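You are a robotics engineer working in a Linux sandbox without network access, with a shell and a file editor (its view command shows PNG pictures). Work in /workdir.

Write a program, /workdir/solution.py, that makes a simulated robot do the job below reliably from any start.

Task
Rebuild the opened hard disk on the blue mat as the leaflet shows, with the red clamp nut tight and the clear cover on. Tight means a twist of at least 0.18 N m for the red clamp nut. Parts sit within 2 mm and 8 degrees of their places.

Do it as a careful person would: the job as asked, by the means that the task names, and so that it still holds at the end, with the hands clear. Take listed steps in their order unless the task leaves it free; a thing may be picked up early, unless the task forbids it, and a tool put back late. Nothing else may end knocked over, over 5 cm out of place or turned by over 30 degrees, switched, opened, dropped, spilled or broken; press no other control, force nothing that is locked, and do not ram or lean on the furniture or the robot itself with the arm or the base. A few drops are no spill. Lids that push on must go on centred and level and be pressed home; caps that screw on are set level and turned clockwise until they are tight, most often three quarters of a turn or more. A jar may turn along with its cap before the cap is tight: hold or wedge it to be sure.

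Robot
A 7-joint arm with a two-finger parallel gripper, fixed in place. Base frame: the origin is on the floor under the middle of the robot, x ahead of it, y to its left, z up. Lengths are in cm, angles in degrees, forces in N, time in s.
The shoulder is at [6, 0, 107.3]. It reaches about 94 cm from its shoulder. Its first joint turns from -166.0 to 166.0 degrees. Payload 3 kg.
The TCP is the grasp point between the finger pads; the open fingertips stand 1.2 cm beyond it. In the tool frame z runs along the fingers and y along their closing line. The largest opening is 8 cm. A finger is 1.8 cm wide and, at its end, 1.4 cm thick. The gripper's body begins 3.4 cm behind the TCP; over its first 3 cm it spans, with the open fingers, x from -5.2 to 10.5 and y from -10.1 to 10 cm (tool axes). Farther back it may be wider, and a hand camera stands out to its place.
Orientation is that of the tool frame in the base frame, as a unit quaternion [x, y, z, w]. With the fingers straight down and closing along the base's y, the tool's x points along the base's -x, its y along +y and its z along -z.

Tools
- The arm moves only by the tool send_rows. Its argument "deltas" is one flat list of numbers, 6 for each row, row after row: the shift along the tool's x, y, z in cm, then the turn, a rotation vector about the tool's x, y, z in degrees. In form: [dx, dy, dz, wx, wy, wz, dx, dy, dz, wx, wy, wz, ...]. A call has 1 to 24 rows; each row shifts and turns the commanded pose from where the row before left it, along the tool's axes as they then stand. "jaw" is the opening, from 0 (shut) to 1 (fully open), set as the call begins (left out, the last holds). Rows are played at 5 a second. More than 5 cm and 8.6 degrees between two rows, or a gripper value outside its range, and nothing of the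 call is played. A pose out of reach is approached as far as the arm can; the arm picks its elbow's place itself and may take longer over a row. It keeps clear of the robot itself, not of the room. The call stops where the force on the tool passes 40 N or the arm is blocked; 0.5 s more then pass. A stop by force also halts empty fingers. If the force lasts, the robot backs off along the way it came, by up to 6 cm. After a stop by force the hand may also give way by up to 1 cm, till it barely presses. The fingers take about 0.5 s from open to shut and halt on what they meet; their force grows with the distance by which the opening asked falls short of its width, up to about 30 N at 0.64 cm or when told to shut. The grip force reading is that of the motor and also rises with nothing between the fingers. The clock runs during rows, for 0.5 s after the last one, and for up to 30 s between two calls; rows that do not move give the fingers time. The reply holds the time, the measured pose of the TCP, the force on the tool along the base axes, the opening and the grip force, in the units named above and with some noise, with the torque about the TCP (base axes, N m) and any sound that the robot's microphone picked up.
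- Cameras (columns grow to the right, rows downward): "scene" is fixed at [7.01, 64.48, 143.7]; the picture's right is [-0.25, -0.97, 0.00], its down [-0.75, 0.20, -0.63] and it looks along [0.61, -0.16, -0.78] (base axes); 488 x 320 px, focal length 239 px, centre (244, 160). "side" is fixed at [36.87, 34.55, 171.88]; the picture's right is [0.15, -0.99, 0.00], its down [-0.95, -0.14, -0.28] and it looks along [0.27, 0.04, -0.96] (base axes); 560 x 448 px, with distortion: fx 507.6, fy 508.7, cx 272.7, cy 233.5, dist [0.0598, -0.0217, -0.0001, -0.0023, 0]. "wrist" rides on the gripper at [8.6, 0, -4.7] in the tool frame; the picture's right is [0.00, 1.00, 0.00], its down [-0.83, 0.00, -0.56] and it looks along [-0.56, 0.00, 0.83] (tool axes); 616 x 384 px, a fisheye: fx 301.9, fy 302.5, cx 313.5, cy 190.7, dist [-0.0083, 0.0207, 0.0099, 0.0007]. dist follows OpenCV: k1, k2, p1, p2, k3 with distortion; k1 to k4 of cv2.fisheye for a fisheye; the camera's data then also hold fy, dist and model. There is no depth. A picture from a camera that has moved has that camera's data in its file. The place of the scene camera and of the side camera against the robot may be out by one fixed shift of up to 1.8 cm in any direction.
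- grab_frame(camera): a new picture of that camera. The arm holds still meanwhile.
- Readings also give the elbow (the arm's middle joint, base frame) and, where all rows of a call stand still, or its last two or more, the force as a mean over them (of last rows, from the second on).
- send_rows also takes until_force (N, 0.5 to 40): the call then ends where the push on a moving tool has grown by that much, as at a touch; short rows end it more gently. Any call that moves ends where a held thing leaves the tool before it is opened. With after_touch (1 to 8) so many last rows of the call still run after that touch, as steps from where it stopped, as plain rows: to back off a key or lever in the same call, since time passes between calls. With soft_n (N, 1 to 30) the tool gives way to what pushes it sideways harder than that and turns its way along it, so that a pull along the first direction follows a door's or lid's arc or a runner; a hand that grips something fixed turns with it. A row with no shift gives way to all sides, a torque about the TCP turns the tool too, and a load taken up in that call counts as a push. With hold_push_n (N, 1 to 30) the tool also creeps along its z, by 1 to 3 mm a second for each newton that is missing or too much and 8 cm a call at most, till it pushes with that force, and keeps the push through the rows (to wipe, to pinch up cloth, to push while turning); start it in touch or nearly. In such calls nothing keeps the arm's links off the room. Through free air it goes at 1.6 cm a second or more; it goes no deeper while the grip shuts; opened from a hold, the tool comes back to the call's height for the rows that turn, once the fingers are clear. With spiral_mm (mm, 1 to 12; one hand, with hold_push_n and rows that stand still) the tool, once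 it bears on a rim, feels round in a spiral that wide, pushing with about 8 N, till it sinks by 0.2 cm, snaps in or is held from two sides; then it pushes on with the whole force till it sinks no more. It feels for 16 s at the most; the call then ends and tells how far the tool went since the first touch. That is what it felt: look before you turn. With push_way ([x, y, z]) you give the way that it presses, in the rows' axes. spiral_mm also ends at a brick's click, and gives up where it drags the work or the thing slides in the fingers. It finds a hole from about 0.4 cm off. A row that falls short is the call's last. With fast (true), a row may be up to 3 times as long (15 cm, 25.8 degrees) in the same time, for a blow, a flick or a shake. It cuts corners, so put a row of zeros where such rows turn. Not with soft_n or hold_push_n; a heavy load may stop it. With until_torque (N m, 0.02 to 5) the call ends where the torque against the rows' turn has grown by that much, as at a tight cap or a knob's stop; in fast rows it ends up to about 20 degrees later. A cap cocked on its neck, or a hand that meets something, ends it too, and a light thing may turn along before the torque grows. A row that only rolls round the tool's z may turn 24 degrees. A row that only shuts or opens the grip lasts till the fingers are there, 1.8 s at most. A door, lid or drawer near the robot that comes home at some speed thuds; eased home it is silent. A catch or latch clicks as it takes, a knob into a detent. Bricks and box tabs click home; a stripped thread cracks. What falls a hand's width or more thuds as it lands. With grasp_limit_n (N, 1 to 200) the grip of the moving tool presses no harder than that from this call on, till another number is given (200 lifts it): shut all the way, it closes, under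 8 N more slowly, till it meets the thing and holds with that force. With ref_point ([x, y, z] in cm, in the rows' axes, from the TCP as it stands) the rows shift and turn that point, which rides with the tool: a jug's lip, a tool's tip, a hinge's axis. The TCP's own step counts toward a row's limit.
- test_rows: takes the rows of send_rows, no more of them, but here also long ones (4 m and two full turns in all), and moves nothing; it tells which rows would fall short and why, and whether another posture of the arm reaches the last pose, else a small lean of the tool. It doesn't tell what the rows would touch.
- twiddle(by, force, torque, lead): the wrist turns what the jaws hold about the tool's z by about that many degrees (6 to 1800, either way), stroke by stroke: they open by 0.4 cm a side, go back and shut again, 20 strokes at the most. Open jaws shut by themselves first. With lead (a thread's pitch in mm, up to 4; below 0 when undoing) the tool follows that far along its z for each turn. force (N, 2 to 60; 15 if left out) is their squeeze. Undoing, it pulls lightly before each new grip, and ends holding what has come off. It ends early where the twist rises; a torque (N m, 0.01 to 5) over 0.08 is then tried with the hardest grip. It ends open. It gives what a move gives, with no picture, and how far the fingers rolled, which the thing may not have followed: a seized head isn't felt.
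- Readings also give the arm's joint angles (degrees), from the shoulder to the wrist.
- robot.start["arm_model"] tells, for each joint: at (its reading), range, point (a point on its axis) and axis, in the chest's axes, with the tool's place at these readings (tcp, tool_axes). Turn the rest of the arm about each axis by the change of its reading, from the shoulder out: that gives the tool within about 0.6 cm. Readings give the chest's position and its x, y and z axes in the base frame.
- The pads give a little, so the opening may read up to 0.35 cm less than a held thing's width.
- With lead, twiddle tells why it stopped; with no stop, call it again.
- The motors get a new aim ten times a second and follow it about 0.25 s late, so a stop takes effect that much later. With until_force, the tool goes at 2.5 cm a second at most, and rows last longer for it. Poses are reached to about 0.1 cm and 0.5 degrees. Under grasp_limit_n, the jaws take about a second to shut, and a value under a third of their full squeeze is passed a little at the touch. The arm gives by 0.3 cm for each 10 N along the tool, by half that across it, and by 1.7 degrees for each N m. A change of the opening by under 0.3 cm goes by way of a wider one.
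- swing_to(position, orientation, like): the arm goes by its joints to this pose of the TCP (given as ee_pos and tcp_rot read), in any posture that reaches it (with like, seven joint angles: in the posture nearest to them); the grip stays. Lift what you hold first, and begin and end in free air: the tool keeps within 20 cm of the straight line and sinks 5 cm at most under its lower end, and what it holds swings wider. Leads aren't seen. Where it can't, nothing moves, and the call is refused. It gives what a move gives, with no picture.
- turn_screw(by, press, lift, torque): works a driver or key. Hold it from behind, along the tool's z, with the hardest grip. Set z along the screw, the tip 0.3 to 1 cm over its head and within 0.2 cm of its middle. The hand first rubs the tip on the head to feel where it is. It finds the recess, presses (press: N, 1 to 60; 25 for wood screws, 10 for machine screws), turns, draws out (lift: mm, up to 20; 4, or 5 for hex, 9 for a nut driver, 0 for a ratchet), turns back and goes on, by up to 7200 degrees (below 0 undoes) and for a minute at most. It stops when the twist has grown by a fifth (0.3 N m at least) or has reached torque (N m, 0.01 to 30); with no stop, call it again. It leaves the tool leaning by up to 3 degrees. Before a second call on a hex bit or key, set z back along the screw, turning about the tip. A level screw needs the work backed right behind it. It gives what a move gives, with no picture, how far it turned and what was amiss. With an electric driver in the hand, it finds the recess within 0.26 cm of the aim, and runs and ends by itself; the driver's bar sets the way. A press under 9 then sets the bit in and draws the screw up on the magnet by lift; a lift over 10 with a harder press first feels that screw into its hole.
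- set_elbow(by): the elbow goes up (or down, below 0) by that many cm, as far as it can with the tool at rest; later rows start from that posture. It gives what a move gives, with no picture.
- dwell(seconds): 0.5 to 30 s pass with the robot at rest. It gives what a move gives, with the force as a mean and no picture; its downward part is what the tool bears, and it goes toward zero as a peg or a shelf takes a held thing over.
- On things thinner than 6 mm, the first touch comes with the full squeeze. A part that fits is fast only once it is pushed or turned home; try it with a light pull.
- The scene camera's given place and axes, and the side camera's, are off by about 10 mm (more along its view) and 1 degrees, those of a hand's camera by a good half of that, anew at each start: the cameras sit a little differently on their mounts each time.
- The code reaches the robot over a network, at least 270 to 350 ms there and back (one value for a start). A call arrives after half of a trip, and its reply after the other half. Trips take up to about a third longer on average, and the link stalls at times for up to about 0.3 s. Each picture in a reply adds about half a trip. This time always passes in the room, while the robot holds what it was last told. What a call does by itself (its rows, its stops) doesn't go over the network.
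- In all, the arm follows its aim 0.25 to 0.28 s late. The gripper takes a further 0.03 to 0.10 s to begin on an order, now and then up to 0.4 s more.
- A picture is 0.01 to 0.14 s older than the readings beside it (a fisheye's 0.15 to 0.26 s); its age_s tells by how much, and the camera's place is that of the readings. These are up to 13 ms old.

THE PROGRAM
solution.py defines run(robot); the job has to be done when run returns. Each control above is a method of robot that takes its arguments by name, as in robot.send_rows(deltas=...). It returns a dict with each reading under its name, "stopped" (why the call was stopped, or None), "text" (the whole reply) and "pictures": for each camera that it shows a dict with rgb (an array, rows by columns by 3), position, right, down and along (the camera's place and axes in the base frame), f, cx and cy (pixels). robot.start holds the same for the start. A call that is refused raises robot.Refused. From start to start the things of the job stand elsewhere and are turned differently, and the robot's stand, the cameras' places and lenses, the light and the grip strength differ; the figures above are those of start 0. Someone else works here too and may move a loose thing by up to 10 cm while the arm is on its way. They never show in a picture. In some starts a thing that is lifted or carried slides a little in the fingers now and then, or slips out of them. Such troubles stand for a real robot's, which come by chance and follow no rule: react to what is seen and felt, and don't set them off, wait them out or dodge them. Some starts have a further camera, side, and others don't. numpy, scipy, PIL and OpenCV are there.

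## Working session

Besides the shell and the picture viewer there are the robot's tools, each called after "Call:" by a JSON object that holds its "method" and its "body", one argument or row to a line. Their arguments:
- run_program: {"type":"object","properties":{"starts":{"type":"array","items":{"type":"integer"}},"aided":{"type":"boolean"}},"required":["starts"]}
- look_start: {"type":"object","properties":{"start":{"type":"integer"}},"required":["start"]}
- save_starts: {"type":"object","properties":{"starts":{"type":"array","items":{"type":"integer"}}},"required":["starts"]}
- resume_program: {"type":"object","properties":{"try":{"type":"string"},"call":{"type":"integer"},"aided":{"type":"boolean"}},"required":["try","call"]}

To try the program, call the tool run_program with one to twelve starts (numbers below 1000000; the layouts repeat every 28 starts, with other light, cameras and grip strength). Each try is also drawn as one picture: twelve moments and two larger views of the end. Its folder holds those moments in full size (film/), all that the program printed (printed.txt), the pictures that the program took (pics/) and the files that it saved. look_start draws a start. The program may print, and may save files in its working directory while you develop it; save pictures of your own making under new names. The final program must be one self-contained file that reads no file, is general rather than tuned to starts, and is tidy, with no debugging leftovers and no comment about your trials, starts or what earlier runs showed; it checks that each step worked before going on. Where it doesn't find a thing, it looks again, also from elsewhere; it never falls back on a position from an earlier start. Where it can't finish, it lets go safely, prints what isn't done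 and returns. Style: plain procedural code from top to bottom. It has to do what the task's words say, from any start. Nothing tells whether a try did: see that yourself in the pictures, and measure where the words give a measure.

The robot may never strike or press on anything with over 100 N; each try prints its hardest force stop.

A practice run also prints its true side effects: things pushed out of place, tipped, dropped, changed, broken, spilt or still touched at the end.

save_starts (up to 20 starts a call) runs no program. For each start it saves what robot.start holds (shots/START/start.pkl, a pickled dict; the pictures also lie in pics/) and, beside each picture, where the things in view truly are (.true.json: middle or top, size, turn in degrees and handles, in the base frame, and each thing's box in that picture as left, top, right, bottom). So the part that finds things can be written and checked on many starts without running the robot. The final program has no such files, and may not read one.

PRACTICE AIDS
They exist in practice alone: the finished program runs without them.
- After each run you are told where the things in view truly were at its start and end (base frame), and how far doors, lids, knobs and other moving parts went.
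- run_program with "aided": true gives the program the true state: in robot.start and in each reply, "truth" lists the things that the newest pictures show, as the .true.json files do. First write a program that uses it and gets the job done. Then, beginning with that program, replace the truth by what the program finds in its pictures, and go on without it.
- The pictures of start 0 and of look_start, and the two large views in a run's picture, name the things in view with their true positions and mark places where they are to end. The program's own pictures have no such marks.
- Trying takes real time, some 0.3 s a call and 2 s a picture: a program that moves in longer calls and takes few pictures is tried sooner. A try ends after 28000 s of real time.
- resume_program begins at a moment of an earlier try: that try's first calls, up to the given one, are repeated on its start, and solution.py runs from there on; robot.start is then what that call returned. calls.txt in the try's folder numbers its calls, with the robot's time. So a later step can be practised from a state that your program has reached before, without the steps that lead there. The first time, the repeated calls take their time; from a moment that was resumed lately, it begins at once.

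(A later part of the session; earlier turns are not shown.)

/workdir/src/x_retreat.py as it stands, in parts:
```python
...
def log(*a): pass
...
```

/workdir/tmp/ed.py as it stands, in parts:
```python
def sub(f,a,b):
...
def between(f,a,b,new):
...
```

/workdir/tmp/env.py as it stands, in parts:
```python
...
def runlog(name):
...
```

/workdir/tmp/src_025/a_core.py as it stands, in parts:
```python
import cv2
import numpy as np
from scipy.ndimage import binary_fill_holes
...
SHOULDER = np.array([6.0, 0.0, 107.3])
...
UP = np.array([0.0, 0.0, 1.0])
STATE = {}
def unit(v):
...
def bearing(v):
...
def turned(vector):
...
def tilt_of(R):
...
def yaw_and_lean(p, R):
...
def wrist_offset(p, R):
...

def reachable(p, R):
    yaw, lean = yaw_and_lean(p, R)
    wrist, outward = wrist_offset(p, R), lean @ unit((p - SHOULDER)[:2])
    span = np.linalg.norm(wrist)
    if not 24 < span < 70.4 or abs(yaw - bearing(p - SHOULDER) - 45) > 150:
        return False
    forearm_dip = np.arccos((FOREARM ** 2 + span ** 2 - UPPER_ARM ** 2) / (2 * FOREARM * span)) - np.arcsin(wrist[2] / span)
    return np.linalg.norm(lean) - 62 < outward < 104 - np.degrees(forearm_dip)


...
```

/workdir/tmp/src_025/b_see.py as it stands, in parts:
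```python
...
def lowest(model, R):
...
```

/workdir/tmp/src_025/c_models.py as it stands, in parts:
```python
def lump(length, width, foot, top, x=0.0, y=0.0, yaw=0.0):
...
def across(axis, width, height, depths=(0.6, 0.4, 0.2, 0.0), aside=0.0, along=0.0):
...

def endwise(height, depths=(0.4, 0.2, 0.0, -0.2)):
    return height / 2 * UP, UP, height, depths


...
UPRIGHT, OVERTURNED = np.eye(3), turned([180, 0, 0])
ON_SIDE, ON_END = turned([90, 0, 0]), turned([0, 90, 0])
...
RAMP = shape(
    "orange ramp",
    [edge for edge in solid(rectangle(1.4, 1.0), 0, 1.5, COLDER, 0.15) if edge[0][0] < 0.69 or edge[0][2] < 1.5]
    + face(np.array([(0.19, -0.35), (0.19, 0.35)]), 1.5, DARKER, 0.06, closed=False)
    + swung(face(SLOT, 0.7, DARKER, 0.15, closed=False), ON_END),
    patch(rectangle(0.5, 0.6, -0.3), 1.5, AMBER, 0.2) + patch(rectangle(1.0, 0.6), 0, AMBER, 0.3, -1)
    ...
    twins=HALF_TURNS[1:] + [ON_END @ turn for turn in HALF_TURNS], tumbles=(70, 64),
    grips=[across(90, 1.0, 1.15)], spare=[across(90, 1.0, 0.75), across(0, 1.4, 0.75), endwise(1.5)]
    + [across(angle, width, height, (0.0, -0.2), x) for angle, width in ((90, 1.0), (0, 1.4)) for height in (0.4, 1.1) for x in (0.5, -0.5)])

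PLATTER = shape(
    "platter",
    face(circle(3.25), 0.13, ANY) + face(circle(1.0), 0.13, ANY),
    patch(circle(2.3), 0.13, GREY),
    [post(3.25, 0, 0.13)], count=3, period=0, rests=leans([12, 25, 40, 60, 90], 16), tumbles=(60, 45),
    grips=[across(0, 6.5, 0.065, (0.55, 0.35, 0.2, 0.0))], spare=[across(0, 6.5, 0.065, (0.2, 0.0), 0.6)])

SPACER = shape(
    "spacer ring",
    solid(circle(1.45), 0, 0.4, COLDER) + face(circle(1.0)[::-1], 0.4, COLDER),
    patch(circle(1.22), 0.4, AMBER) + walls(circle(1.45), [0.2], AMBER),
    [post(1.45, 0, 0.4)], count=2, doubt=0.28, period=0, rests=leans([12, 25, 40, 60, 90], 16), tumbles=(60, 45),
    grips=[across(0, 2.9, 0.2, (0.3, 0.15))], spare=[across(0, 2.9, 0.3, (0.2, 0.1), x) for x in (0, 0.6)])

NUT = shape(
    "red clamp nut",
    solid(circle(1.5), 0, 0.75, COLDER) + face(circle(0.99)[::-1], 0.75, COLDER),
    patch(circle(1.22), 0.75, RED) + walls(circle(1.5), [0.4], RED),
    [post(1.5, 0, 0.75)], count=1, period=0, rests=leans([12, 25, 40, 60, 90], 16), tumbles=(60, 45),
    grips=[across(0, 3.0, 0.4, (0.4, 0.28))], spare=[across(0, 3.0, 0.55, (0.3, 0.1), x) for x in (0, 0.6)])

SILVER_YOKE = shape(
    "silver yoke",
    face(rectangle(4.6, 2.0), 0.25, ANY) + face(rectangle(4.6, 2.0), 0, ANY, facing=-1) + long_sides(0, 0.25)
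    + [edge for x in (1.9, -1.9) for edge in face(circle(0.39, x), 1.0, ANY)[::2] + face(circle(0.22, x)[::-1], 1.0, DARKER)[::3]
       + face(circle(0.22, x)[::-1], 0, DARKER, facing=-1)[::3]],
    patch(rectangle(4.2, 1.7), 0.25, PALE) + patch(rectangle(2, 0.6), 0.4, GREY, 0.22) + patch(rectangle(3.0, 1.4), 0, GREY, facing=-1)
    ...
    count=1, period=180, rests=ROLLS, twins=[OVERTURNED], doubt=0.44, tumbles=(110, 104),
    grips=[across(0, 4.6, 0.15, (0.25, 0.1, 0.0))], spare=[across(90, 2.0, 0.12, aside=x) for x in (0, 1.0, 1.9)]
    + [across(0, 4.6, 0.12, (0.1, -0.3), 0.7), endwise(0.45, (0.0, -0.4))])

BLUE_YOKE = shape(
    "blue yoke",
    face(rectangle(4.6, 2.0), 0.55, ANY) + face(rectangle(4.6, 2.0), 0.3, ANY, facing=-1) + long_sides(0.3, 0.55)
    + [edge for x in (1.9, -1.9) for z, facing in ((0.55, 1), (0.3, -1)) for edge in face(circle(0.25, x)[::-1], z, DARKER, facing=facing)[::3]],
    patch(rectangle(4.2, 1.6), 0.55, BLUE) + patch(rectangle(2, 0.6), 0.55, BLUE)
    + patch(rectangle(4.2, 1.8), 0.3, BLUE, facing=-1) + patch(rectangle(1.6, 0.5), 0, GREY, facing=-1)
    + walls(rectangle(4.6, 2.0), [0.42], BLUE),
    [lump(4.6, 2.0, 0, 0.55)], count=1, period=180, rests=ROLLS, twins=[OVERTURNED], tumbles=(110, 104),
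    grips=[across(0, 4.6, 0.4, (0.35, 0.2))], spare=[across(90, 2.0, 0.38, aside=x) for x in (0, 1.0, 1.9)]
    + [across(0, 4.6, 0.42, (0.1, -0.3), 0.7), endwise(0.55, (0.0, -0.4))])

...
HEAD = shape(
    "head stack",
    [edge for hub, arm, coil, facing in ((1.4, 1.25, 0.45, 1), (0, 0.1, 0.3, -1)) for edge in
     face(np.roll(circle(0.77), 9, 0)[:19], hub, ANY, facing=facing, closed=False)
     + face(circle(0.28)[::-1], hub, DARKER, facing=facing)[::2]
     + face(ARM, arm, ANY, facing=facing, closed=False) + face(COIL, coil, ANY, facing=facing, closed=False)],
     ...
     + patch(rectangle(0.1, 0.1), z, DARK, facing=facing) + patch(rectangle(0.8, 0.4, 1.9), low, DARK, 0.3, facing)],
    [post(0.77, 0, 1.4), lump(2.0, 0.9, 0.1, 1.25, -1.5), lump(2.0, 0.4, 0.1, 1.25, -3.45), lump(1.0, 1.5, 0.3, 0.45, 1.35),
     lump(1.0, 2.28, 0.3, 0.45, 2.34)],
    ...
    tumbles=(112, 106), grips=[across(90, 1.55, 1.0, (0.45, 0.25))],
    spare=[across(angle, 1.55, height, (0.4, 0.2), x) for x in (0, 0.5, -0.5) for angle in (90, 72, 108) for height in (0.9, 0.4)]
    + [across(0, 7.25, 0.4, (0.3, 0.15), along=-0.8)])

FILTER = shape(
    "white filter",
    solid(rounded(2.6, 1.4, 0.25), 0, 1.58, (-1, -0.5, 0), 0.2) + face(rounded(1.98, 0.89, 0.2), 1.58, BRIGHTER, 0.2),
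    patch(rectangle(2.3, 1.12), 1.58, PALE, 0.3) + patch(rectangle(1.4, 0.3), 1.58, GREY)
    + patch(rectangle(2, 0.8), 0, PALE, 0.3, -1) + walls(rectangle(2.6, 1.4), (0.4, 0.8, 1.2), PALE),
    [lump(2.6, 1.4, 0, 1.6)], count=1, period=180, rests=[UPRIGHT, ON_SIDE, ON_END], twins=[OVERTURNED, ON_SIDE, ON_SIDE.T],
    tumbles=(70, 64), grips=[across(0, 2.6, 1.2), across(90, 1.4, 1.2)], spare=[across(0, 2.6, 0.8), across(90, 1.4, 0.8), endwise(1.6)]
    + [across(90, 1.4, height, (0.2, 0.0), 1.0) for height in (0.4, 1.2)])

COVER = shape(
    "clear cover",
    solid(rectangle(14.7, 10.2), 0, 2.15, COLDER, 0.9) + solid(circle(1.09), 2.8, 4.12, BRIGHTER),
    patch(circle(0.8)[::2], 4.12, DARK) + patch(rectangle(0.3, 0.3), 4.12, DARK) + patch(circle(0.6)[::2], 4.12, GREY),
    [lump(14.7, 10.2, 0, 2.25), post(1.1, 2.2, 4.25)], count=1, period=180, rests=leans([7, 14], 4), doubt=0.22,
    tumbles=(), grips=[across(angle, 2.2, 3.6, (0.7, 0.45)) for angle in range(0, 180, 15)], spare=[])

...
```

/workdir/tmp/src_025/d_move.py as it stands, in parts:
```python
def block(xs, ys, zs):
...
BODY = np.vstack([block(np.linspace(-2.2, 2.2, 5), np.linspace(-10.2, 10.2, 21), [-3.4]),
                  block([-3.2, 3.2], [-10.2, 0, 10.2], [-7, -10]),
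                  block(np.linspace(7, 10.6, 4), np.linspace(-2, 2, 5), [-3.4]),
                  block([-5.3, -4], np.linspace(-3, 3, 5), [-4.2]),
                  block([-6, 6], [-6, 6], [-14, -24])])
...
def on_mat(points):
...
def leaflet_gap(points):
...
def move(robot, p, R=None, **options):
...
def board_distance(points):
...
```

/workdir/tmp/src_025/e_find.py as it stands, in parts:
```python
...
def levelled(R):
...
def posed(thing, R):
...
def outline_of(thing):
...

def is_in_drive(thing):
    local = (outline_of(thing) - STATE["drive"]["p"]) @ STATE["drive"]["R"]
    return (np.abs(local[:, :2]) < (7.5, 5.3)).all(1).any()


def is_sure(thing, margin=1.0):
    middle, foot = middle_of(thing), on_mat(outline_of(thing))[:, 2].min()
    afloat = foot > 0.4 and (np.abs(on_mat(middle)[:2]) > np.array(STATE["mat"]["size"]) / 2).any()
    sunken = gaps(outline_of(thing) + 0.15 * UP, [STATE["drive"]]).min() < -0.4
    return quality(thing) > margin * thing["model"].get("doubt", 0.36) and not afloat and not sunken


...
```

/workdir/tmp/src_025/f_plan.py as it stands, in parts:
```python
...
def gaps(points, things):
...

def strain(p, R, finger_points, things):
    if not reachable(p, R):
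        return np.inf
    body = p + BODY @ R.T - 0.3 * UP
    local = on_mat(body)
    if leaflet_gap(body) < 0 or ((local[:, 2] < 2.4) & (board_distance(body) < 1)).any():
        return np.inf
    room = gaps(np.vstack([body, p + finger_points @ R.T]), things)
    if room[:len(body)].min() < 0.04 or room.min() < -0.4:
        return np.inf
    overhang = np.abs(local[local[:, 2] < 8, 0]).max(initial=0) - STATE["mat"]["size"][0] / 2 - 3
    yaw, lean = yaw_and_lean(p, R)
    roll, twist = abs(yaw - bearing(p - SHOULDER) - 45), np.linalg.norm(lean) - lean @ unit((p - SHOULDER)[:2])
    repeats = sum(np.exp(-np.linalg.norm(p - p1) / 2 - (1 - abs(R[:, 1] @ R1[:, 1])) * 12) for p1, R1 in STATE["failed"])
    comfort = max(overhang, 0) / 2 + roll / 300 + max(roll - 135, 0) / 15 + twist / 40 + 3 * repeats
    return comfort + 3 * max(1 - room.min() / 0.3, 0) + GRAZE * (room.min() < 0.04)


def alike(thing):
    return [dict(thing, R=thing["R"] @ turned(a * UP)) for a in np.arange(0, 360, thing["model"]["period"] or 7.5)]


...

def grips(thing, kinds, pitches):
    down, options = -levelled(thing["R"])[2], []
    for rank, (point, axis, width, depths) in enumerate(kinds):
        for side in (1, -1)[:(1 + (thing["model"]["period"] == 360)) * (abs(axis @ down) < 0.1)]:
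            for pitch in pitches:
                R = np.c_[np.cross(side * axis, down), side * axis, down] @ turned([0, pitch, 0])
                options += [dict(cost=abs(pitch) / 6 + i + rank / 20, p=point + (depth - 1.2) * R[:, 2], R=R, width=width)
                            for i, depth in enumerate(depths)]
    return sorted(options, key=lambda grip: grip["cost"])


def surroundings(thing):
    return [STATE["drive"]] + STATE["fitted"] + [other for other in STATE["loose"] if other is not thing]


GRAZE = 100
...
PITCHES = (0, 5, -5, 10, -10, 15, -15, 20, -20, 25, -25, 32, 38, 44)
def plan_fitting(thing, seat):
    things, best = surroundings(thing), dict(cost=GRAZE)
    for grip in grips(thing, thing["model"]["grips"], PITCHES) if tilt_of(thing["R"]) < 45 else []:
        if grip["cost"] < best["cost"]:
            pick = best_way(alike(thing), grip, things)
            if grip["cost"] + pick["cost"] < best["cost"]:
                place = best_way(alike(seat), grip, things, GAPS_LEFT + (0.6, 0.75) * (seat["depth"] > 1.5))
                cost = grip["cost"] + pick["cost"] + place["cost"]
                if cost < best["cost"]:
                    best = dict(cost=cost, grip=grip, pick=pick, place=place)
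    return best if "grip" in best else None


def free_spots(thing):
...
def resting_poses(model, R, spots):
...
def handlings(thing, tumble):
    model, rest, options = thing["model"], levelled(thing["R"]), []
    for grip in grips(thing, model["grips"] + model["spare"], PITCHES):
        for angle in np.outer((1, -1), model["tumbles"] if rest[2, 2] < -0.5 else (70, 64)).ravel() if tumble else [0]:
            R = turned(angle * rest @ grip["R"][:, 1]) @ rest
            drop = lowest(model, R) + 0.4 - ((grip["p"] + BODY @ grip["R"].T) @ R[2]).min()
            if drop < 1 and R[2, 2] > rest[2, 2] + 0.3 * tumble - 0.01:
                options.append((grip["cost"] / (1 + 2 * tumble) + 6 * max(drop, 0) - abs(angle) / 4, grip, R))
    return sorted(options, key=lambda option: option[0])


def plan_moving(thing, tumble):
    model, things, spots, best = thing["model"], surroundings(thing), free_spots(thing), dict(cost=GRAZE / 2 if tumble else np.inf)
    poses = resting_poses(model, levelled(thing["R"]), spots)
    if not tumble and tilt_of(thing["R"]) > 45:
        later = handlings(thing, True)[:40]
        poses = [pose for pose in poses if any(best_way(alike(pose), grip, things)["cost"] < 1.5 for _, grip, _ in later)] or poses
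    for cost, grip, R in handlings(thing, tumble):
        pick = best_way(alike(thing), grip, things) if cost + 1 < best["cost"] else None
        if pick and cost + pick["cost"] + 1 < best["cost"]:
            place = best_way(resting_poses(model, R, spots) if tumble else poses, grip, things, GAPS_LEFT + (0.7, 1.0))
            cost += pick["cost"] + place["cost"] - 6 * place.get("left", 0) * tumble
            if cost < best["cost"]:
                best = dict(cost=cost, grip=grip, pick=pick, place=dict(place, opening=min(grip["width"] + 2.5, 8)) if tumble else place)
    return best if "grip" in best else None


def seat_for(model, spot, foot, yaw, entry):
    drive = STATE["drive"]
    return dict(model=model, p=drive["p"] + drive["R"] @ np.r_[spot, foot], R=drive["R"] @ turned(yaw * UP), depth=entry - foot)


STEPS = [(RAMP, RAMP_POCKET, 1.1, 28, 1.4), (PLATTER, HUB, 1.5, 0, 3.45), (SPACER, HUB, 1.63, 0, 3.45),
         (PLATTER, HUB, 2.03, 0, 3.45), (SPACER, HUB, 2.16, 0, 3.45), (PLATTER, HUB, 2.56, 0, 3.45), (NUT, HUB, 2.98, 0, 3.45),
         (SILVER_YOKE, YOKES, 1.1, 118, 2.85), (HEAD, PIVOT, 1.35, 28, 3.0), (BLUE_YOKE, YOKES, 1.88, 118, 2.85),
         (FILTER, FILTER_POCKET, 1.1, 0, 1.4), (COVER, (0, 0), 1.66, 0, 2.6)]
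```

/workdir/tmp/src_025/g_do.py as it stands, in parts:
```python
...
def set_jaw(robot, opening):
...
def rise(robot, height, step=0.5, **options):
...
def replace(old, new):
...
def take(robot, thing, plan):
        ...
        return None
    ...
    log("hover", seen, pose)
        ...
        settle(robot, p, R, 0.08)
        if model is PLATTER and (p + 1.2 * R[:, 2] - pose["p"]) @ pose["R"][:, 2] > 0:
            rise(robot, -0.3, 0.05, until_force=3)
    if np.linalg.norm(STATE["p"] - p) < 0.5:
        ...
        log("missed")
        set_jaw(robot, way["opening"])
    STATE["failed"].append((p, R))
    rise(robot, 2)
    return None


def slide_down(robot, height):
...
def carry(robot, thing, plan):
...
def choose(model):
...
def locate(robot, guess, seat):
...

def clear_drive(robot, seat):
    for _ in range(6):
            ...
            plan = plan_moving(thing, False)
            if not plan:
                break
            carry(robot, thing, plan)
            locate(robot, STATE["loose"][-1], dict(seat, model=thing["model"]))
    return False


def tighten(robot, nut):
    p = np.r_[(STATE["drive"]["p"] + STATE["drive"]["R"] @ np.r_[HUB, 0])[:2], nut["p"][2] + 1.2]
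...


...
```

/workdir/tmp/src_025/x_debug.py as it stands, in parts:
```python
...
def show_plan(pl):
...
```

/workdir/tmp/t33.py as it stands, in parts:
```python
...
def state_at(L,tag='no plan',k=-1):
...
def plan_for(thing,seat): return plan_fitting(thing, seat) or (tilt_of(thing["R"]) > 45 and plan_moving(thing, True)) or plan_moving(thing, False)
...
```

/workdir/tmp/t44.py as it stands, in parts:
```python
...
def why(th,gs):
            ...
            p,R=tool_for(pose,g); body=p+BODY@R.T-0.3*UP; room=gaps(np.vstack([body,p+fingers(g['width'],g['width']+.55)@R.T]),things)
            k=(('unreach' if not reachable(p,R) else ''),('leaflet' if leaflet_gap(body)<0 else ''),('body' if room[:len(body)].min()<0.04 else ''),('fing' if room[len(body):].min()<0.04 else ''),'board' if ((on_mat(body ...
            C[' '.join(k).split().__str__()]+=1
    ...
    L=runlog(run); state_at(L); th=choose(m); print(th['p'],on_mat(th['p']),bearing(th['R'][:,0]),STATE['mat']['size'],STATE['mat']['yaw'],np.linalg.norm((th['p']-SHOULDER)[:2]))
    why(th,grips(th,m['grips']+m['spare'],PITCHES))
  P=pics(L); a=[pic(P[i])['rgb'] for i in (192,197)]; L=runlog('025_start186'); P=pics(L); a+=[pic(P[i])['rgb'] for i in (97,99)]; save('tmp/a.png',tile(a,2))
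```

```bash
cd /workdir; cp -r src tmp/src_025; cat tmp/ed.py; cat > tmp/t50.py <<'E'
exec(open('/workdir/tmp/t33.py').read().split("if __name__")[0])
def overlap(m,g):
    out=[]
    for s in (1,-1):
        P=g['p']+block(np.arange(-0.875,0.9,0.05),[s*(g['width']/2-0.07)],np.arange(-0.575,1.2,0.05))@g['R'].T
        L=m['lumps']; d=np.abs(P[:,None]-L[:,:3]); ins=(d[...,2]<L[:,5])&np.where(L[:,6]>0,np.hypot(d[...,0],d[...,1])<L[:,6],(d[...,0]<L[:,3])&(d[...,1]<L[:,4]))
        out.append(ins.any(1).sum()*0.0025)
    return min(out)
CASES=[(RAMP,ON_SIDE),(RAMP,ON_END),(RAMP,ON_END.T),(RAMP,OVERTURNED),(FILTER,ON_SIDE),(FILTER,ON_END),(FILTER,OVERTURNED),(SILVER_YOKE,OVERTURNED),(SILVER_YOKE,ON_SIDE),(BLUE_YOKE,OVERTURNED),(BLUE_YOKE,ON_SIDE),
 (HEAD,OVERTURNED),(HEAD,turned([0,-7.4,0])@ON_SIDE),(SPACER,ON_SIDE),(NUT,ON_SIDE),(PLATTER,ON_SIDE)]
if __name__=='__main__':
  L=runlog('025_start188'); state_at(L); STATE['loose']=[]
  for m,R0 in CASES:
    seat=seat_for(*[s for s in STEPS if s[0] is m][0]); line=''; t0=time.time()
    for yaw in (0,70):
        R=turned(yaw*UP)@R0; p=STATE['mat']['p']+STATE['mat']['R']@[18,-2,0]; th=dict(model=m,p=p-lowest(m,R)*UP,R=R); STATE['loose']=[th]
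        pl=plan_for(th,seat); line+=' | '+(show_plan(pl)[6:]+' A%.2f'%overlap(m,pl['grip']) if pl else 'NONE')
    print(m['name'][:6],'%3.0f'%tilt_of(R0),line,'%.0fs'%(time.time()-t0),flush=True)
E
python3 tmp/t50.py
```

```text
def sub(f,a,b):
    f='/workdir/src/'+f; s=open(f).read(); assert s.count(a)==1,(f,a,s.count(a)); open(f,'w').write(s.replace(a,b))
def between(f,a,b,new):
    f='/workdir/src/'+f; s=open(f).read(); i=s.index(a); j=s.index(b,i+1) if b else len(s); open(f,'w').write(s[:i]+new+s[j:])
orange  90  | MOVE -13.8(3.2 0.3 0.8) w1.4 L0.00 lean 9/54 tilt 25 A0.00 | MOVE -13.3(3.0 1.0 0.7) w1.4 L0.00 lean 14/49 tilt 26 A0.02 1s
orange  90  | MOVE -13.8(3.9 1.1 1.7) w1.0 L0.15 lean 15/55 tilt 19 A0.02 | MOVE 1.1(0.0 0.5 0.6) w1.0 L0.00 lean 0/0 tilt 90 A1.62 4s
orange  90  | MOVE -14.6(3.8 0.2 1.7) w1.0 L0.15 lean 15/55 tilt 19 A0.02 | MOVE -14.7(3.8 0.2 1.7) w1.0 L0.15 lean 14/55 tilt 20 A0.02 1s
orange 180  | MOVE -15.0(3.8 0.2 1.7) w1.0 L0.15 lean 15/55 tilt 110 A0.11 | MOVE -15.1(3.8 0.2 1.7) w1.0 L0.15 lean 15/55 tilt 110 A0.11 1s
white   90  | MOVE 0.6(0.2 0.4 0.0) w1.6 L0.00 lean 0/0 tilt 89 A1.98 | MOVE 1.3(0.0 0.8 0.5) w2.6 L0.00 lean 0/0 tilt 90 A1.69 8s
white   90  | MOVE 0.3(0.1 0.2 0.0) w1.4 L0.00 lean 0/0 tilt 89 A2.34 | MOVE 0.1(0.1 0.0 0.0) w1.4 L0.00 lean 0/0 tilt 90 A2.34 11s
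white  180  | MOVE -15.7(1.9 0.2 1.0) w1.4 L0.00 lean 9/59 tilt 110 A0.66 | MOVE -15.8(1.9 0.1 1.0) w1.4 L0.00 lean 10/60 tilt 110 A0.66 0s
silver 180  | MOVE 0.3(0.1 0.2 0.0) w2.0 L0.00 lean 0/0 tilt 180 A0.81 | MOVE 0.3(0.0 0.3 0.0) w4.6 L0.00 lean 0/0 tilt 179 A0.72 4s
silver  90  | MOVE 0.6(0.2 0.4 0.0) w0.5 L0.00 lean 0/0 tilt 89 A1.80 | MOVE 0.3(0.0 0.3 0.1) w4.6 L0.00 lean 0/0 tilt 90 A0.78 5s
blue y 180  | MOVE 3.3(3.0 0.2 0.0) w2.0 L0.00 lean 0/0 tilt 180 A0.72 | MOVE 1.5(1.2 0.3 0.0) w4.6 L0.00 lean 0/0 tilt 179 A0.12 9s
blue y  90  | MOVE 0.6(0.2 0.4 0.0) w0.6 L0.00 lean 0/0 tilt 89 A1.80 | MOVE 0.7(0.0 0.6 0.1) w4.6 L0.00 lean 0/0 tilt 90 A0.74 5s
head s 180  | MOVE 0.4(0.1 0.2 0.1) w1.6 L0.00 lean 0/0 tilt 180 A0.49 | MOVE 0.2(0.1 0.0 0.1) w1.6 L0.00 lean 0/0 tilt 179 A0.49 11s
head s  90  | MOVE 106.4(1.9 104.4 0.0) w7.2 L0.00 lean 7/0 tilt 90 A0.20 | MOVE 106.7(1.9 104.7 0.1) w7.2 L0.00 lean 7/0 tilt 90 A0.20 4s
spacer  90  | NONE | MOVE 0.3(0.0 0.3 0.0) w2.9 L0.00 lean 0/0 tilt 90 A0.30 56s
red cl  90  | NONE | MOVE 0.3(0.0 0.3 0.0) w3.0 L0.00 lean 0/0 tilt 90 A0.64 52s
platte  90  | MOVE -11.0(9.3 1.8 0.1) w6.5 L0.00 lean 40/25 tilt 25 A0.09 | MOVE 0.3(0.0 0.3 0.0) w6.5 L0.00 lean 0/0 tilt 90 A0.12 24s
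```

```bash
cd /workdir; python3 - <<'E'
exec(open('tmp/ed.py').read())
f='c_models.py'
sub(f,"def endwise(height, depths=(0.4, 0.2, 0.0, -0.2)):\n    return height / 2 * UP, UP, height, depths","def endwise(height, depths=(0.4, 0.1), aside=0.0):\n    return np.array([0, aside, height / 2]), UP, height, depths")
sub(f,"""    grips=[across(90, 1.0, 1.15)], spare=[across(90, 1.0, 0.75), across(0, 1.4, 0.75), endwise(1.5)]
    + [across(angle, width, height, (0.0, -0.2), x) for angle, width in ((90, 1.0), (0, 1.4)) for height in (0.4, 1.1) for x in (0.5, -0.5)])""",
"""    grips=[across(90, 1.0, 1.15)], spare=[across(90, 1.0, 0.75, (0.3,)), across(0, 1.4, 0.75, (0.3,)), endwise(1.5)]
    + [across(90, 1.0, height, (0.05,), x) for height in (0.4, 1.1) for x in (0.35, -0.35)]
    + [across(0, 1.4, height, (0.05,), x) for height in (0.4, 0.9) for x in (0.15, -0.15)])""")
sub(f,"spare=[across(0, 6.5, 0.065, (0.2, 0.0), 0.6)])","spare=[])")
sub(f,"spare=[across(0, 2.9, 0.3, (0.2, 0.1), x) for x in (0, 0.6)])","spare=[across(0, 2.9, 0.2, (0.03,))])")
sub(f,"spare=[across(0, 3.0, 0.55, (0.3, 0.1), x) for x in (0, 0.6)])","spare=[across(0, 3.0, 0.4, (0.05,))])")
sub(f,"""spare=[across(90, 2.0, 0.12, aside=x) for x in (0, 1.0, 1.9)]
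    + [across(0, 4.6, 0.12, (0.1, -0.3), 0.7), endwise(0.45, (0.0, -0.4))])""","""spare=[across(90, 2.0, 0.12, (0.3, 0.1, 0.0), x) for x in (0, 1.0, 1.9)]
    + [across(0, 4.6, 0.12, (0.1, 0.0), 0.6), endwise(0.45, aside=0.3)])""")
sub(f,"""spare=[across(90, 2.0, 0.38, aside=x) for x in (0, 1.0, 1.9)]
    + [across(0, 4.6, 0.42, (0.1, -0.3), 0.7), endwise(0.55, (0.0, -0.4))])""","""spare=[across(90, 2.0, 0.42, (0.3, 0.1, 0.0), x) for x in (0, 1.0, 1.9)]
    + [across(0, 4.6, 0.42, (0.1, 0.0), 0.6), endwise(0.55, aside=0.3)])""")
sub(f,"[lump(4.6, 2.0, 0, 0.55)], count=1","[lump(4.6, 2.0, 0.3, 0.55), lump(2.4, 1.0, 0, 0.3)], count=1")
sub(f,"""    spare=[across(angle, 1.55, height, (0.4, 0.2), x) for x in (0, 0.5, -0.5) for angle in (90, 72, 108) for height in (0.9, 0.4)]
    + [across(0, 7.25, 0.4, (0.3, 0.15), along=-0.8)])""","""    spare=[across(angle, 1.55, height, (0.3, 0.05)) for angle in (90, 72, 108) for height in (0.9, 0.4)]
    + [across(0, 7.35, 0.38, (0.3, 0.05), along=-0.83), endwise(1.4)])""")
sub(f,"lump(2.0, 0.4, 0.1, 1.25, -3.45)","lump(2.0, 0.4, 0.1, 1.25, -3.5)")
sub(f,"""spare=[across(0, 2.6, 0.8), across(90, 1.4, 0.8), endwise(1.6)]
    + [across(90, 1.4, height, (0.2, 0.0), 1.0) for height in (0.4, 1.2)])""","""spare=[across(0, 2.6, 0.8, (0.3,)), endwise(1.6), endwise(1.6, (0.05,), 0.3)]
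    + [across(90, 1.4, height, (0.3, 0.05), x) for x in (0, 0.8) for height in (0.4, 1.2)]
    + [across(0, 2.6, height, (0.05,), 0.3) for height in (0.4, 1.2)])""")
f='f_plan.py'
between(f,"def grips(","def surroundings",'''def grips(thing, kinds, shifts=(0.0,)):
    down, options = -levelled(thing["R"])[2], []
    for rank, (point, axis, width, depths) in enumerate(kinds):
        sides = (1, -1)[:(1 + (thing["model"]["period"] == 360)) * (abs(axis @ down) < 0.1)]
        for side, pitch, shift, (shallow, depth) in product(sides, PITCHES, shifts, enumerate(depths)):
            R = np.c_[np.cross(side * axis, down), side * axis, down] @ turned([0, pitch, 0])
            cost = abs(pitch) / 6 + shallow + rank / 20 + 4 * abs(shift)
            options.append(dict(cost=cost, p=point + R @ (shift, 0, depth - 1.2), R=R, width=width))
    return sorted(options, key=lambda grip: grip["cost"])


''')
sub(f,'grips(thing, thing["model"]["grips"], PITCHES)','grips(thing, thing["model"]["grips"])')
sub(f,'grips(thing, model["grips"] + model["spare"], PITCHES)','grips(thing, model["grips"] + model["spare"], (0, 0.5, -0.5))')
sub('a_core.py',"import cv2\n","from itertools import product\n\nimport cv2\n")
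E
cat > tmp/t51.py <<'E'
exec(open('/workdir/tmp/t50.py').read().split("if __name__")[0])
def chain(th,seat):
    line=''
    for i in range(5):
        STATE['loose']=[o for o in STATE['loose'] if not o.get('me')]+[th]; th['me']=1
        pl=plan_for(th,seat)
        if not pl: return line+' NONE'
        s=show_plan(pl).split(); line+=' | %s %.0f %s %s t%s A%.2f'%('fit' if 'fit' in s else 'mv',pl['cost'],' '.join(s[-6:-4]),s[-3],s[-1],overlap(th['model'],pl['grip']))
        if pl['place']['pose']['depth']: return line
        m=th['model']; R=levelled(pl['place']['pose']['R']); q=posed(pl['place']['pose'],R)
        th=dict(model=m,R=R,p=np.r_[q['p'][:2],STATE['mat']['p'][2]-lowest(m,R)])
    return line+' LONG'
if __name__=='__main__':
  L=runlog('025_start188'); state_at(L); STATE['loose']=[]; F=STATE['fitted']
  for m,R0 in CASES[int(sys.argv[1])::2]:
    n=[i for i,s in enumerate(STEPS) if s[0] is m][0]; seat=seat_for(*STEPS[n]); STATE['fitted']=F[:n]
    for yaw in (0,70):
        t0=time.time(); R=turned(yaw*UP)@R0; p=STATE['mat']['p']+STATE['mat']['R']@[18,-2,0]; th=dict(model=m,p=p-lowest(m,R)*UP,R=R)
        print(m['name'][:6],'%3.0f'%tilt_of(R0),chain(th,seat),'%.0fs'%(time.time()-t0),flush=True)
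E
(python3 tmp/t51.py 0 > tmp/o0.txt & python3 tmp/t51.py 1 > tmp/o1.txt; wait); cat tmp/o0.txt tmp/o1.txt
```

```text
Traceback (most recent call last):
Traceback (most recent call last):
  File "/workdir/tmp/t51.py", line 1, in <module>
    exec(open('/workdir/tmp/t50.py').read().split("if __name__")[0])
    ~~~~^^^^^^^^^^^^^^^^^^^^^^^^^^^^^^^^^^^^^^^^^^^^^^^^^^^^^^^^^^^^
  File "<string>", line 1
    exec(open('/workdir/tmp/t33.py').read().split("
                                                  ^
  File "/workdir/tmp/t51.py", line 1, in <module>
    exec(open('/workdir/tmp/t50.py').read().split("if __name__")[0])
    ~~~~^^^^^^^^^^^^^^^^^^^^^^^^^^^^^^^^^^^^^^^^^^^^^^^^^^^^^^^^^^^^
SyntaxError: unterminated string literal (detected at line 1)
  File "<string>", line 1
    exec(open('/workdir/tmp/t33.py').read().split("
                                                  ^
SyntaxError: unterminated string literal (detected at line 1)
```

```bash
cd /workdir; sed -i '1s/split("if __name__")/split("\\nif __name__")/' tmp/t51.py; (python3 tmp/t51.py 0 > tmp/o0.txt & python3 tmp/t51.py 1 > tmp/o1.txt; wait); cat tmp/o0.txt tmp/o1.txt
```

```text
orange  90  | mv -13 w1.4 L0.15 9/54 t25 A0.41 | fit 2 w1.0 L0.00 0/0 t0 A1.05 1s
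orange  90  | mv -13 w1.4 L0.00 14/49 t26 A0.54 | fit 2 w1.0 L0.00 0/0 t0 A1.05 1s
orange  90  | mv -14 w1.0 L0.00 15/49 t25 A0.43 | fit 2 w1.0 L0.00 0/0 t0 A1.05 1s
orange  90  | mv -14 w1.0 L0.00 14/49 t26 A0.43 | fit 2 w1.0 L0.00 0/0 t0 A1.05 1s
white   90  | mv 1 w1.6 L0.00 0/0 t89 A1.98 | mv -13 w2.6 L0.00 43/26 t20 A0.59 | fit 5 w2.6 L0.45 0/0 t0 A0.84 11s
white   90  | mv 1 w2.6 L0.00 0/0 t90 A1.69 | mv -11 w2.6 L0.00 37/25 t26 A1.17 | fit 5 w2.6 L0.45 0/0 t0 A0.84 11s
white  180  | mv -15 w1.4 L0.00 9/59 t110 A0.57 | mv -15 w1.4 L0.00 15/54 t19 A0.95 | fit 5 w2.6 L0.45 0/0 t0 A0.84 3s
white  180  | mv -15 w1.4 L0.00 10/60 t110 A0.57 | mv -15 w1.4 L0.00 15/54 t19 A0.95 | fit 5 w2.6 L0.45 0/0 t0 A0.84 4s
silver  90  | mv 1 w0.5 L0.00 0/0 t89 A1.98 | mv -12 w4.6 L0.00 43/20 t26 A0.78 | fit 9 w4.6 L0.45 4/5 t0 A0.77 9s
silver  90  | mv 0 w4.6 L0.00 0/0 t90 A0.78 | mv -10 w4.6 L0.15 37/25 t26 A0.59 | fit 9 w4.6 L0.45 4/5 t0 A0.77 10s
blue y  90  | mv 1 w0.6 L0.00 0/0 t89 A1.08 | mv -12 w4.6 L0.45 43/20 t26 A0.37 | fit 4 w4.6 L0.15 0/0 t0 A0.45 8s
blue y  90  | mv 1 w4.6 L0.00 0/0 t90 A0.34 | mv -7 w4.6 L0.45 37/25 t26 A0.32 | fit 4 w4.6 L0.15 0/0 t0 A0.45 9s
head s  90  | mv 1 w1.4 L0.00 7/0 t90 A1.50 | mv -15 w7.3 L0.45 24/45 t20 A0.22 | fit 2 w1.6 L0.00 0/0 t0 A0.51 4s
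head s  90  | mv 0 w1.4 L0.00 7/0 t90 A1.50 | mv -12 w7.3 L0.30 15/49 t25 A0.18 | fit 2 w1.6 L0.00 0/0 t0 A0.51 4s
red cl  90  NONE 38s
red cl  90  | mv 0 w3.0 L0.00 0/0 t90 A0.64 | mv -12 w3.0 L0.00 38/25 t26 A0.37 | fit 1 w3.0 L0.00 0/0 t0 A0.58 34s
orange  90  | mv -13 w1.0 L0.00 15/49 t25 A0.43 | fit 2 w1.0 L0.00 0/0 t0 A1.05 1s
orange  90  | mv 0 w1.0 L0.00 0/0 t90 A1.50 | mv -15 w1.0 L0.00 19/50 t20 A0.40 | fit 2 w1.0 L0.00 0/0 t0 A1.05 6s
orange 180  | mv -14 w1.0 L0.00 15/55 t110 A0.32 | mv -13 w1.0 L0.00 15/49 t25 A0.43 | fit 2 w1.0 L0.00 0/0 t0 A1.05 2s
orange 180  | mv -14 w1.4 L0.15 19/49 t110 A0.40 | mv -13 w1.4 L0.15 10/53 t25 A0.41 | fit 2 w1.0 L0.00 0/0 t0 A1.05 1s
white   90  | mv 0 w1.4 L0.00 0/0 t89 A2.34 | mv -12 w1.4 L0.15 37/25 t26 A2.35 | fit 5 w2.6 L0.45 0/0 t0 A0.84 11s
white   90  | mv 0 w1.4 L0.00 0/0 t90 A2.34 | mv -12 w1.4 L0.00 37/25 t26 A2.07 | fit 5 w2.6 L0.45 0/0 t0 A0.84 12s
silver 180  | mv 0 w2.0 L0.00 0/0 t180 A0.72 | mv -20 w2.0 L0.00 24/79 t76 A0.10 | mv -15 w2.0 L0.00 20/49 t19 A0.74 | fit 8 w4.6 L0.45 4/5 t0 A0.77 5s
silver 180  | mv 0 w4.6 L0.00 0/0 t179 A0.72 | mv -20 w2.0 L0.00 25/79 t75 A0.10 | mv -15 w2.0 L0.00 19/49 t19 A0.74 | fit 8 w4.6 L0.45 4/5 t0 A0.77 5s
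blue y 180  | mv 2 w2.0 L0.00 0/0 t180 A0.18 | mv 2 w4.6 L0.00 0/0 t180 A0.13 | mv 1 w4.6 L0.00 0/0 t180 A0.13 | mv 1 w4.6 L0.00 0/0 t180 A0.13 | mv 1 w4.6 L0.00 0/0 t180 A0.13 LONG 54s
blue y 180  | mv 1 w4.6 L0.00 0/0 t179 A0.13 | mv 1 w4.6 L0.00 0/0 t180 A0.13 | mv 1 w4.6 L0.00 0/0 t180 A0.13 | mv 1 w4.6 L0.00 0/0 t180 A0.13 | mv 1 w4.6 L0.00 0/0 t180 A0.13 LONG 47s
head s 180  | mv 0 w1.6 L0.00 0/0 t180 A0.73 | mv -22 w1.6 L0.00 24/80 t74 A0.39 | mv -15 w1.6 L0.00 15/55 t19 A0.85 | fit 3 w1.6 L0.00 0/0 t0 A0.51 8s
head s 180  | mv 0 w1.6 L0.00 0/0 t179 A0.73 | mv -21 w1.6 L0.15 25/80 t73 A0.28 | mv -15 w1.6 L0.00 14/54 t20 A0.85 | fit 3 w1.6 L0.00 0/0 t0 A0.51 6s
spacer  90  NONE 35s
spacer  90  | mv 0 w2.9 L0.00 0/0 t90 A0.30 | mv -11 w2.9 L0.15 38/25 t26 A0.19 | fit 4 w2.9 L0.15 0/0 t0 A0.32 30s
platte  90  | mv -11 w6.5 L0.00 40/25 t25 A0.09 | fit 5 w6.5 L0.00 0/0 t0 A0.07 4s
platte  90  | mv 0 w6.5 L0.00 0/0 t90 A0.12 | mv -12 w6.5 L0.00 43/25 t26 A0.17 | fit 5 w6.5 L0.00 0/0 t0 A0.07 40s
```

```bash
cd /workdir; python3 - <<'E'
exec(open('tmp/ed.py').read())
f='c_models.py'
sub(f,"""[across(90, 2.0, 0.42, (0.3, 0.1, 0.0), x) for x in (0, 1.0, 1.9)]
    + [across(0, 4.6, 0.42, (0.1, 0.0), 0.6)""","""[across(90, 2.0, 0.42, (0.3, 0.1, -0.07), x) for x in (0, 1.0, 1.9)]
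    + [across(0, 4.6, 0.42, (0.1, -0.07), 0.6)""")
sub(f,"spare=[across(0, 2.9, 0.2, (0.03,))])","spare=[across(angle, 2.9, 0.2, (0.2, 0.03)) for angle in (0, 90)])")
sub(f,"spare=[across(0, 3.0, 0.4, (0.05,))])","spare=[across(angle, 3.0, 0.4, (0.2, 0.03)) for angle in (0, 90)])")
sub(f,"(0.55, 0.35, 0.2, 0.0))], spare=[])","(0.55, 0.35, 0.2, 0.0))], spare=[across(90, 6.5, 0.065, (0.2, 0.0))])")
f='f_plan.py'
sub(f,"R=R, width=width))","R=R, width=width, shallow=depth < 0.08))")
sub(f,"(shallow, depth) in","(choice, depth) in"); sub(f,"+ shallow + rank","+ choice + rank")
between(f,"def strain(","def alike(",'''def strain(p, R, finger_points, things):
    if not reachable(p, R, 71.4):
        return np.inf
    body = p + BODY @ R.T - 0.3 * UP
    local = on_mat(body)
    among_pegs = (local[:, 2] < 2.4) & (board_distance(body) < 1) & ~over_drive(body, (10.5, 8))
    if leaflet_gap(body) < 0 or among_pegs.any():
        return np.inf
    room = gaps(np.vstack([body, p + finger_points @ R.T]), things)
    if room[:len(body)].min() < 0.04 or room.min() < -0.4:
        return np.inf
    overhang = np.abs(local[local[:, 2] < 8, 0]).max(initial=0) - STATE["mat"]["size"][0] / 2 - 3
    stretch = np.linalg.norm(wrist_offset(p, R)) - 70.3
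    yaw, lean = yaw_and_lean(p, R)
    roll, twist = abs(yaw - bearing(p - SHOULDER) - 45), np.linalg.norm(lean) - lean @ unit((p - SHOULDER)[:2])
    repeats = sum(np.exp(-np.linalg.norm(p - p1) / 2 - (1 - abs(R[:, 1] @ R1[:, 1])) * 12) for p1, R1 in STATE["failed"])
    comfort = max(overhang, 0) / 2 + 8 * max(stretch, 0) + roll / 300 + max(roll - 135, 0) / 15 + twist / 40 + 3 * repeats
    return comfort + 3 * max(1 - room.min() / 0.3, 0) + GRAZE * (room.min() < 0.04)


''')
sub('a_core.py',"def reachable(p, R):","def reachable(p, R, longest=70.4):"); sub('a_core.py',"24 < span < 70.4","24 < span < longest")
between('e_find.py',"def is_in_drive(","def is_sure(",'''def over_drive(points, extent):
    return (np.abs((points - STATE["drive"]["p"]) @ STATE["drive"]["R"][:, :2]) < extent).all(1)


def is_in_drive(thing):
    return over_drive(outline_of(thing), (7.5, 5.3)).any()


''')
f='g_do.py'
sub(f,'''        if model is PLATTER and (p + 1.2 * R[:, 2] - pose["p"]) @ pose["R"][:, 2] > 0:
            rise(robot, -0.3, 0.05, until_force=3)''','''        if grip["shallow"]:
            rise(robot, -0.25, 0.05, until_force=3)''')
sub(f,'''    set_jaw(robot, way["opening"])
    away = (depth + 1.5) * UP if tilt_of(-R) < 45 else 6 * unit(0.3 * UP - R[:, 2])
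    move(robot, STATE["aim"][0] + away, step=0.5)''','''    set_jaw(robot, way["opening"])
    if pose["model"] is PLATTER:
        rise(robot, 0.6, 0.2, soft_n=1)
        set_jaw(robot, 8)
    away = (depth + 1.5) * UP if tilt_of(-R) < 45 else 6 * unit(0.3 * UP - R[:, 2])
    move(robot, STATE["aim"][0] + away, step=0.5, soft_n=2)''')
E
sed -i 's/,PITCHES))/,(0,.5,-.5)))/; s/not reachable(p,R)/not reachable(p,R,71.4)/' tmp/t44.py; python3 tmp/t44.py -v | cut -c1-170 | head -20
cat > tmp/t52.py <<'E'
exec(open('/workdir/tmp/t51.py').read().split("\nif __name__")[0])
for run,m in (('025_start186',HEAD),('025_start188',FILTER)):
    L=runlog(run); state_at(L); th=choose(m); STATE['loose']=[o for o in STATE['loose'] if o is not th]; print(chain(th,seat_for(*[s for s in STEPS if s[0] is m][0])))
E
python3 tmp/t52.py
```

```text
[83.59 43.3  75.13] [15.94 18.66  0.  ] 124.43584619802289 [64.70027160644531, 39.59797668457031] 315.0 88.84917524237822
('unreach', '', '', '', '') 2.2 (np.float64(34.43584610882512), array([4.12, 2.83])) span 79.0 leaf 0.5 room 0.63
('unreach', '', '', '', '') 2.4 (np.float64(34.43584619802289), array([-0.,  0.])) span 80.3 leaf 0.3 room 0.20
('unreach', '', '', '', '') 3.0 (np.float64(34.435846019286586), array([8.25, 5.65])) span 77.4 leaf 1.1 room 0.44
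('unreach', '', '', '', '') 3.4 (np.float64(34.43584619802289), array([-0.,  0.])) span 80.2 leaf 0.4 room 0.82
('unreach', '', '', '', '') 4.2 (np.float64(34.4358461088251), array([4.12, 2.83])) span 78.5 leaf 1.0 room 0.37
('unreach', '', '', '', '') 4.2 (np.float64(34.4358461088251), array([4.12, 2.83])) span 79.5 leaf 0.0 room 0.74
('unreach', '', '', '', '') 5.0 (np.float64(34.4358460192866), array([8.25, 5.65])) span 76.9 leaf 1.6 room 0.10
('unreach', '', '', '', '') 5.0 (np.float64(34.4358460192866), array([8.25, 5.65])) span 77.9 leaf 0.6 room 0.65
('', '', 'body', '', '') 10.7 (np.float64(214.43584537261137), array([36.29, 24.88])) span 71.2 leaf 2.0 room -1.76
Counter({"['unreach', 'leaflet']": 873, "['unreach', 'leaflet', 'fing']": 305, "['unreach', 'leaflet', 'body', 'fing']": 87, "['unreach', 'leaflet', 'body']": 27, "['unre
[76.5  43.36 75.81] [ 5.93 13.69  0.72] 58.46262786828432 [64.70027160644531, 39.59797668457031] 315.0 82.7692695294311
('unreach', '', '', '', '') 0.1 (np.float64(58.462627868284315), array([ 0., -0.])) span 74.3 leaf 4.8 room 0.81
('unreach', '', '', '', '') 0.2 (np.float64(58.46262786828433), array([ 0., -0.])) span 74.3 leaf 4.8 room 0.93
('unreach', '', '', '', '') 0.5 (np.float64(-31.53737213171567), array([ 0., -0.])) span 74.4 leaf 0.1 room 0.43
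('unreach', '', '', '', '') 0.5 (np.float64(-31.53737213171567), array([ 0., -0.])) span 74.0 leaf 0.3 room 0.43
('unreach', '', '', '', '') 1.0 (np.float64(58.46262786828433), array([-2.62, -4.26])) span 75.9 leaf 4.3 room 0.61
('unreach', '', '', '', '') 1.0 (np.float64(58.46262786828433), array([2.62, 4.26])) span 72.8 leaf 5.4 room 0.61
('unreach', '', '', '', '') 1.0 (np.float64(58.46262786828433), array([-2.62, -4.26])) span 75.9 leaf 4.3 room 0.74
('unreach', '', '', '', '') 1.0 (np.float64(58.46262786828433), array([2.62, 4.26])) span 72.7 leaf 5.4 room 0.74
 NONE
 | mv 3 w1.6 L0.00 14/14 t90 A1.95 | mv -14 w2.6 L0.00 14/54 t20 A0.35 | fit 5 w2.6 L0.45 0/0 t0 A0.84
```

```bash
cd /workdir; python3 - <<'E'
exec(open('tmp/ed.py').read())
f='f_plan.py'
sub(f,'''    poses = resting_poses(model, levelled(thing["R"]), spots)
''','''    poses = resting_poses(model, levelled(thing["R"]), spots)
    poses = [pose for pose in poses if gaps(pose["p"] + model["edges"][:, 0] @ pose["R"].T + 0.3 * UP, things).min() > 0.3] or poses
''')
sub(f,'''def seat_for(''','''def find_obstacle(thing):
    loose = STATE["loose"]
    for other in sorted(loose, key=lambda other: np.linalg.norm(other["p"] - thing["p"]))[1:4]:
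        STATE["loose"] = [kept for kept in loose if kept is not other]
        freed = plan_moving(thing, False)
        STATE["loose"] = loose
        if freed:
            return other
    return None


def seat_for(''')
f='g_do.py'
between(f,"def clear_drive(","def tighten(",'''def set_aside(robot, guess, seat):
    seat = dict(seat, model=guess["model"])
    thing = locate(robot, guess, seat)
    if thing and np.linalg.norm(thing["p"] - guess["p"]) < 3:
        plan = plan_moving(thing, False)
        if not plan:
            return False
        carry(robot, thing, plan)
        locate(robot, STATE["loose"][-1], seat)
    return True


def clear_drive(robot, seat):
    for _ in range(6):
        strays = [thing for thing in STATE["loose"] if thing["model"] is not seat["model"] and is_in_drive(thing)]
        if not strays:
            return True
        if not set_aside(robot, strays[0], seat):
            break
    return False


''')
sub(f,'''        if not plan:
            log("no plan")
            return False
        carry(robot, thing, plan)
''','''        if plan:
            carry(robot, thing, plan)
            continue
        log("no plan")
        obstacle = find_obstacle(thing)
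        if not obstacle or not set_aside(robot, obstacle, seat):
            return False
''')
E
cat > tmp/t52.py <<'E'
exec(open('/workdir/tmp/t51.py').read().split("\nif __name__")[0])
L=runlog('025_start186'); state_at(L); th=choose(HEAD); t0=time.time(); o=find_obstacle(th); print(o['model']['name'],on_mat(o['p']),time.time()-t0)
pl=plan_moving(o,False); pose=pl['place']['pose']; print(show_plan(pl),on_mat(pose['p']),bearing(pose['R'][:,0])-STATE['mat']['yaw'],gaps(pose["p"] + COVER["edges"][:, 0] @ pose["R"].T + 0.3 * UP, surroundings(o)).min(),[on_mat(s) for s in free_spots(o)])
replace(o,pose); STATE['loose']=[o for o in STATE['loose'] if o is not th]; print(chain(th,seat_for(*STEPS[8])))
E
python3 tmp/t52.py
```

```text
clear cover [16.24  5.46  0.  ] 2.411402940750122
clear MOVE 0.2(0.0 0.2 0.0) w2.2 L0.00 lean 0/0 tilt 0 [17.65  3.2   0.  ] -149.96986591593114 0.4000000059604645 [array([-12.35, -12.8 ,   0.  ]), array([ 3.65, -9.8 ,  0.  ]), array([17.65,  3.2 ,  0.  ])]
 | mv 23 w7.3 L0.15 43/43 t0 A0.09 | fit 2 w1.6 L0.00 0/0 t0 A0.51
```

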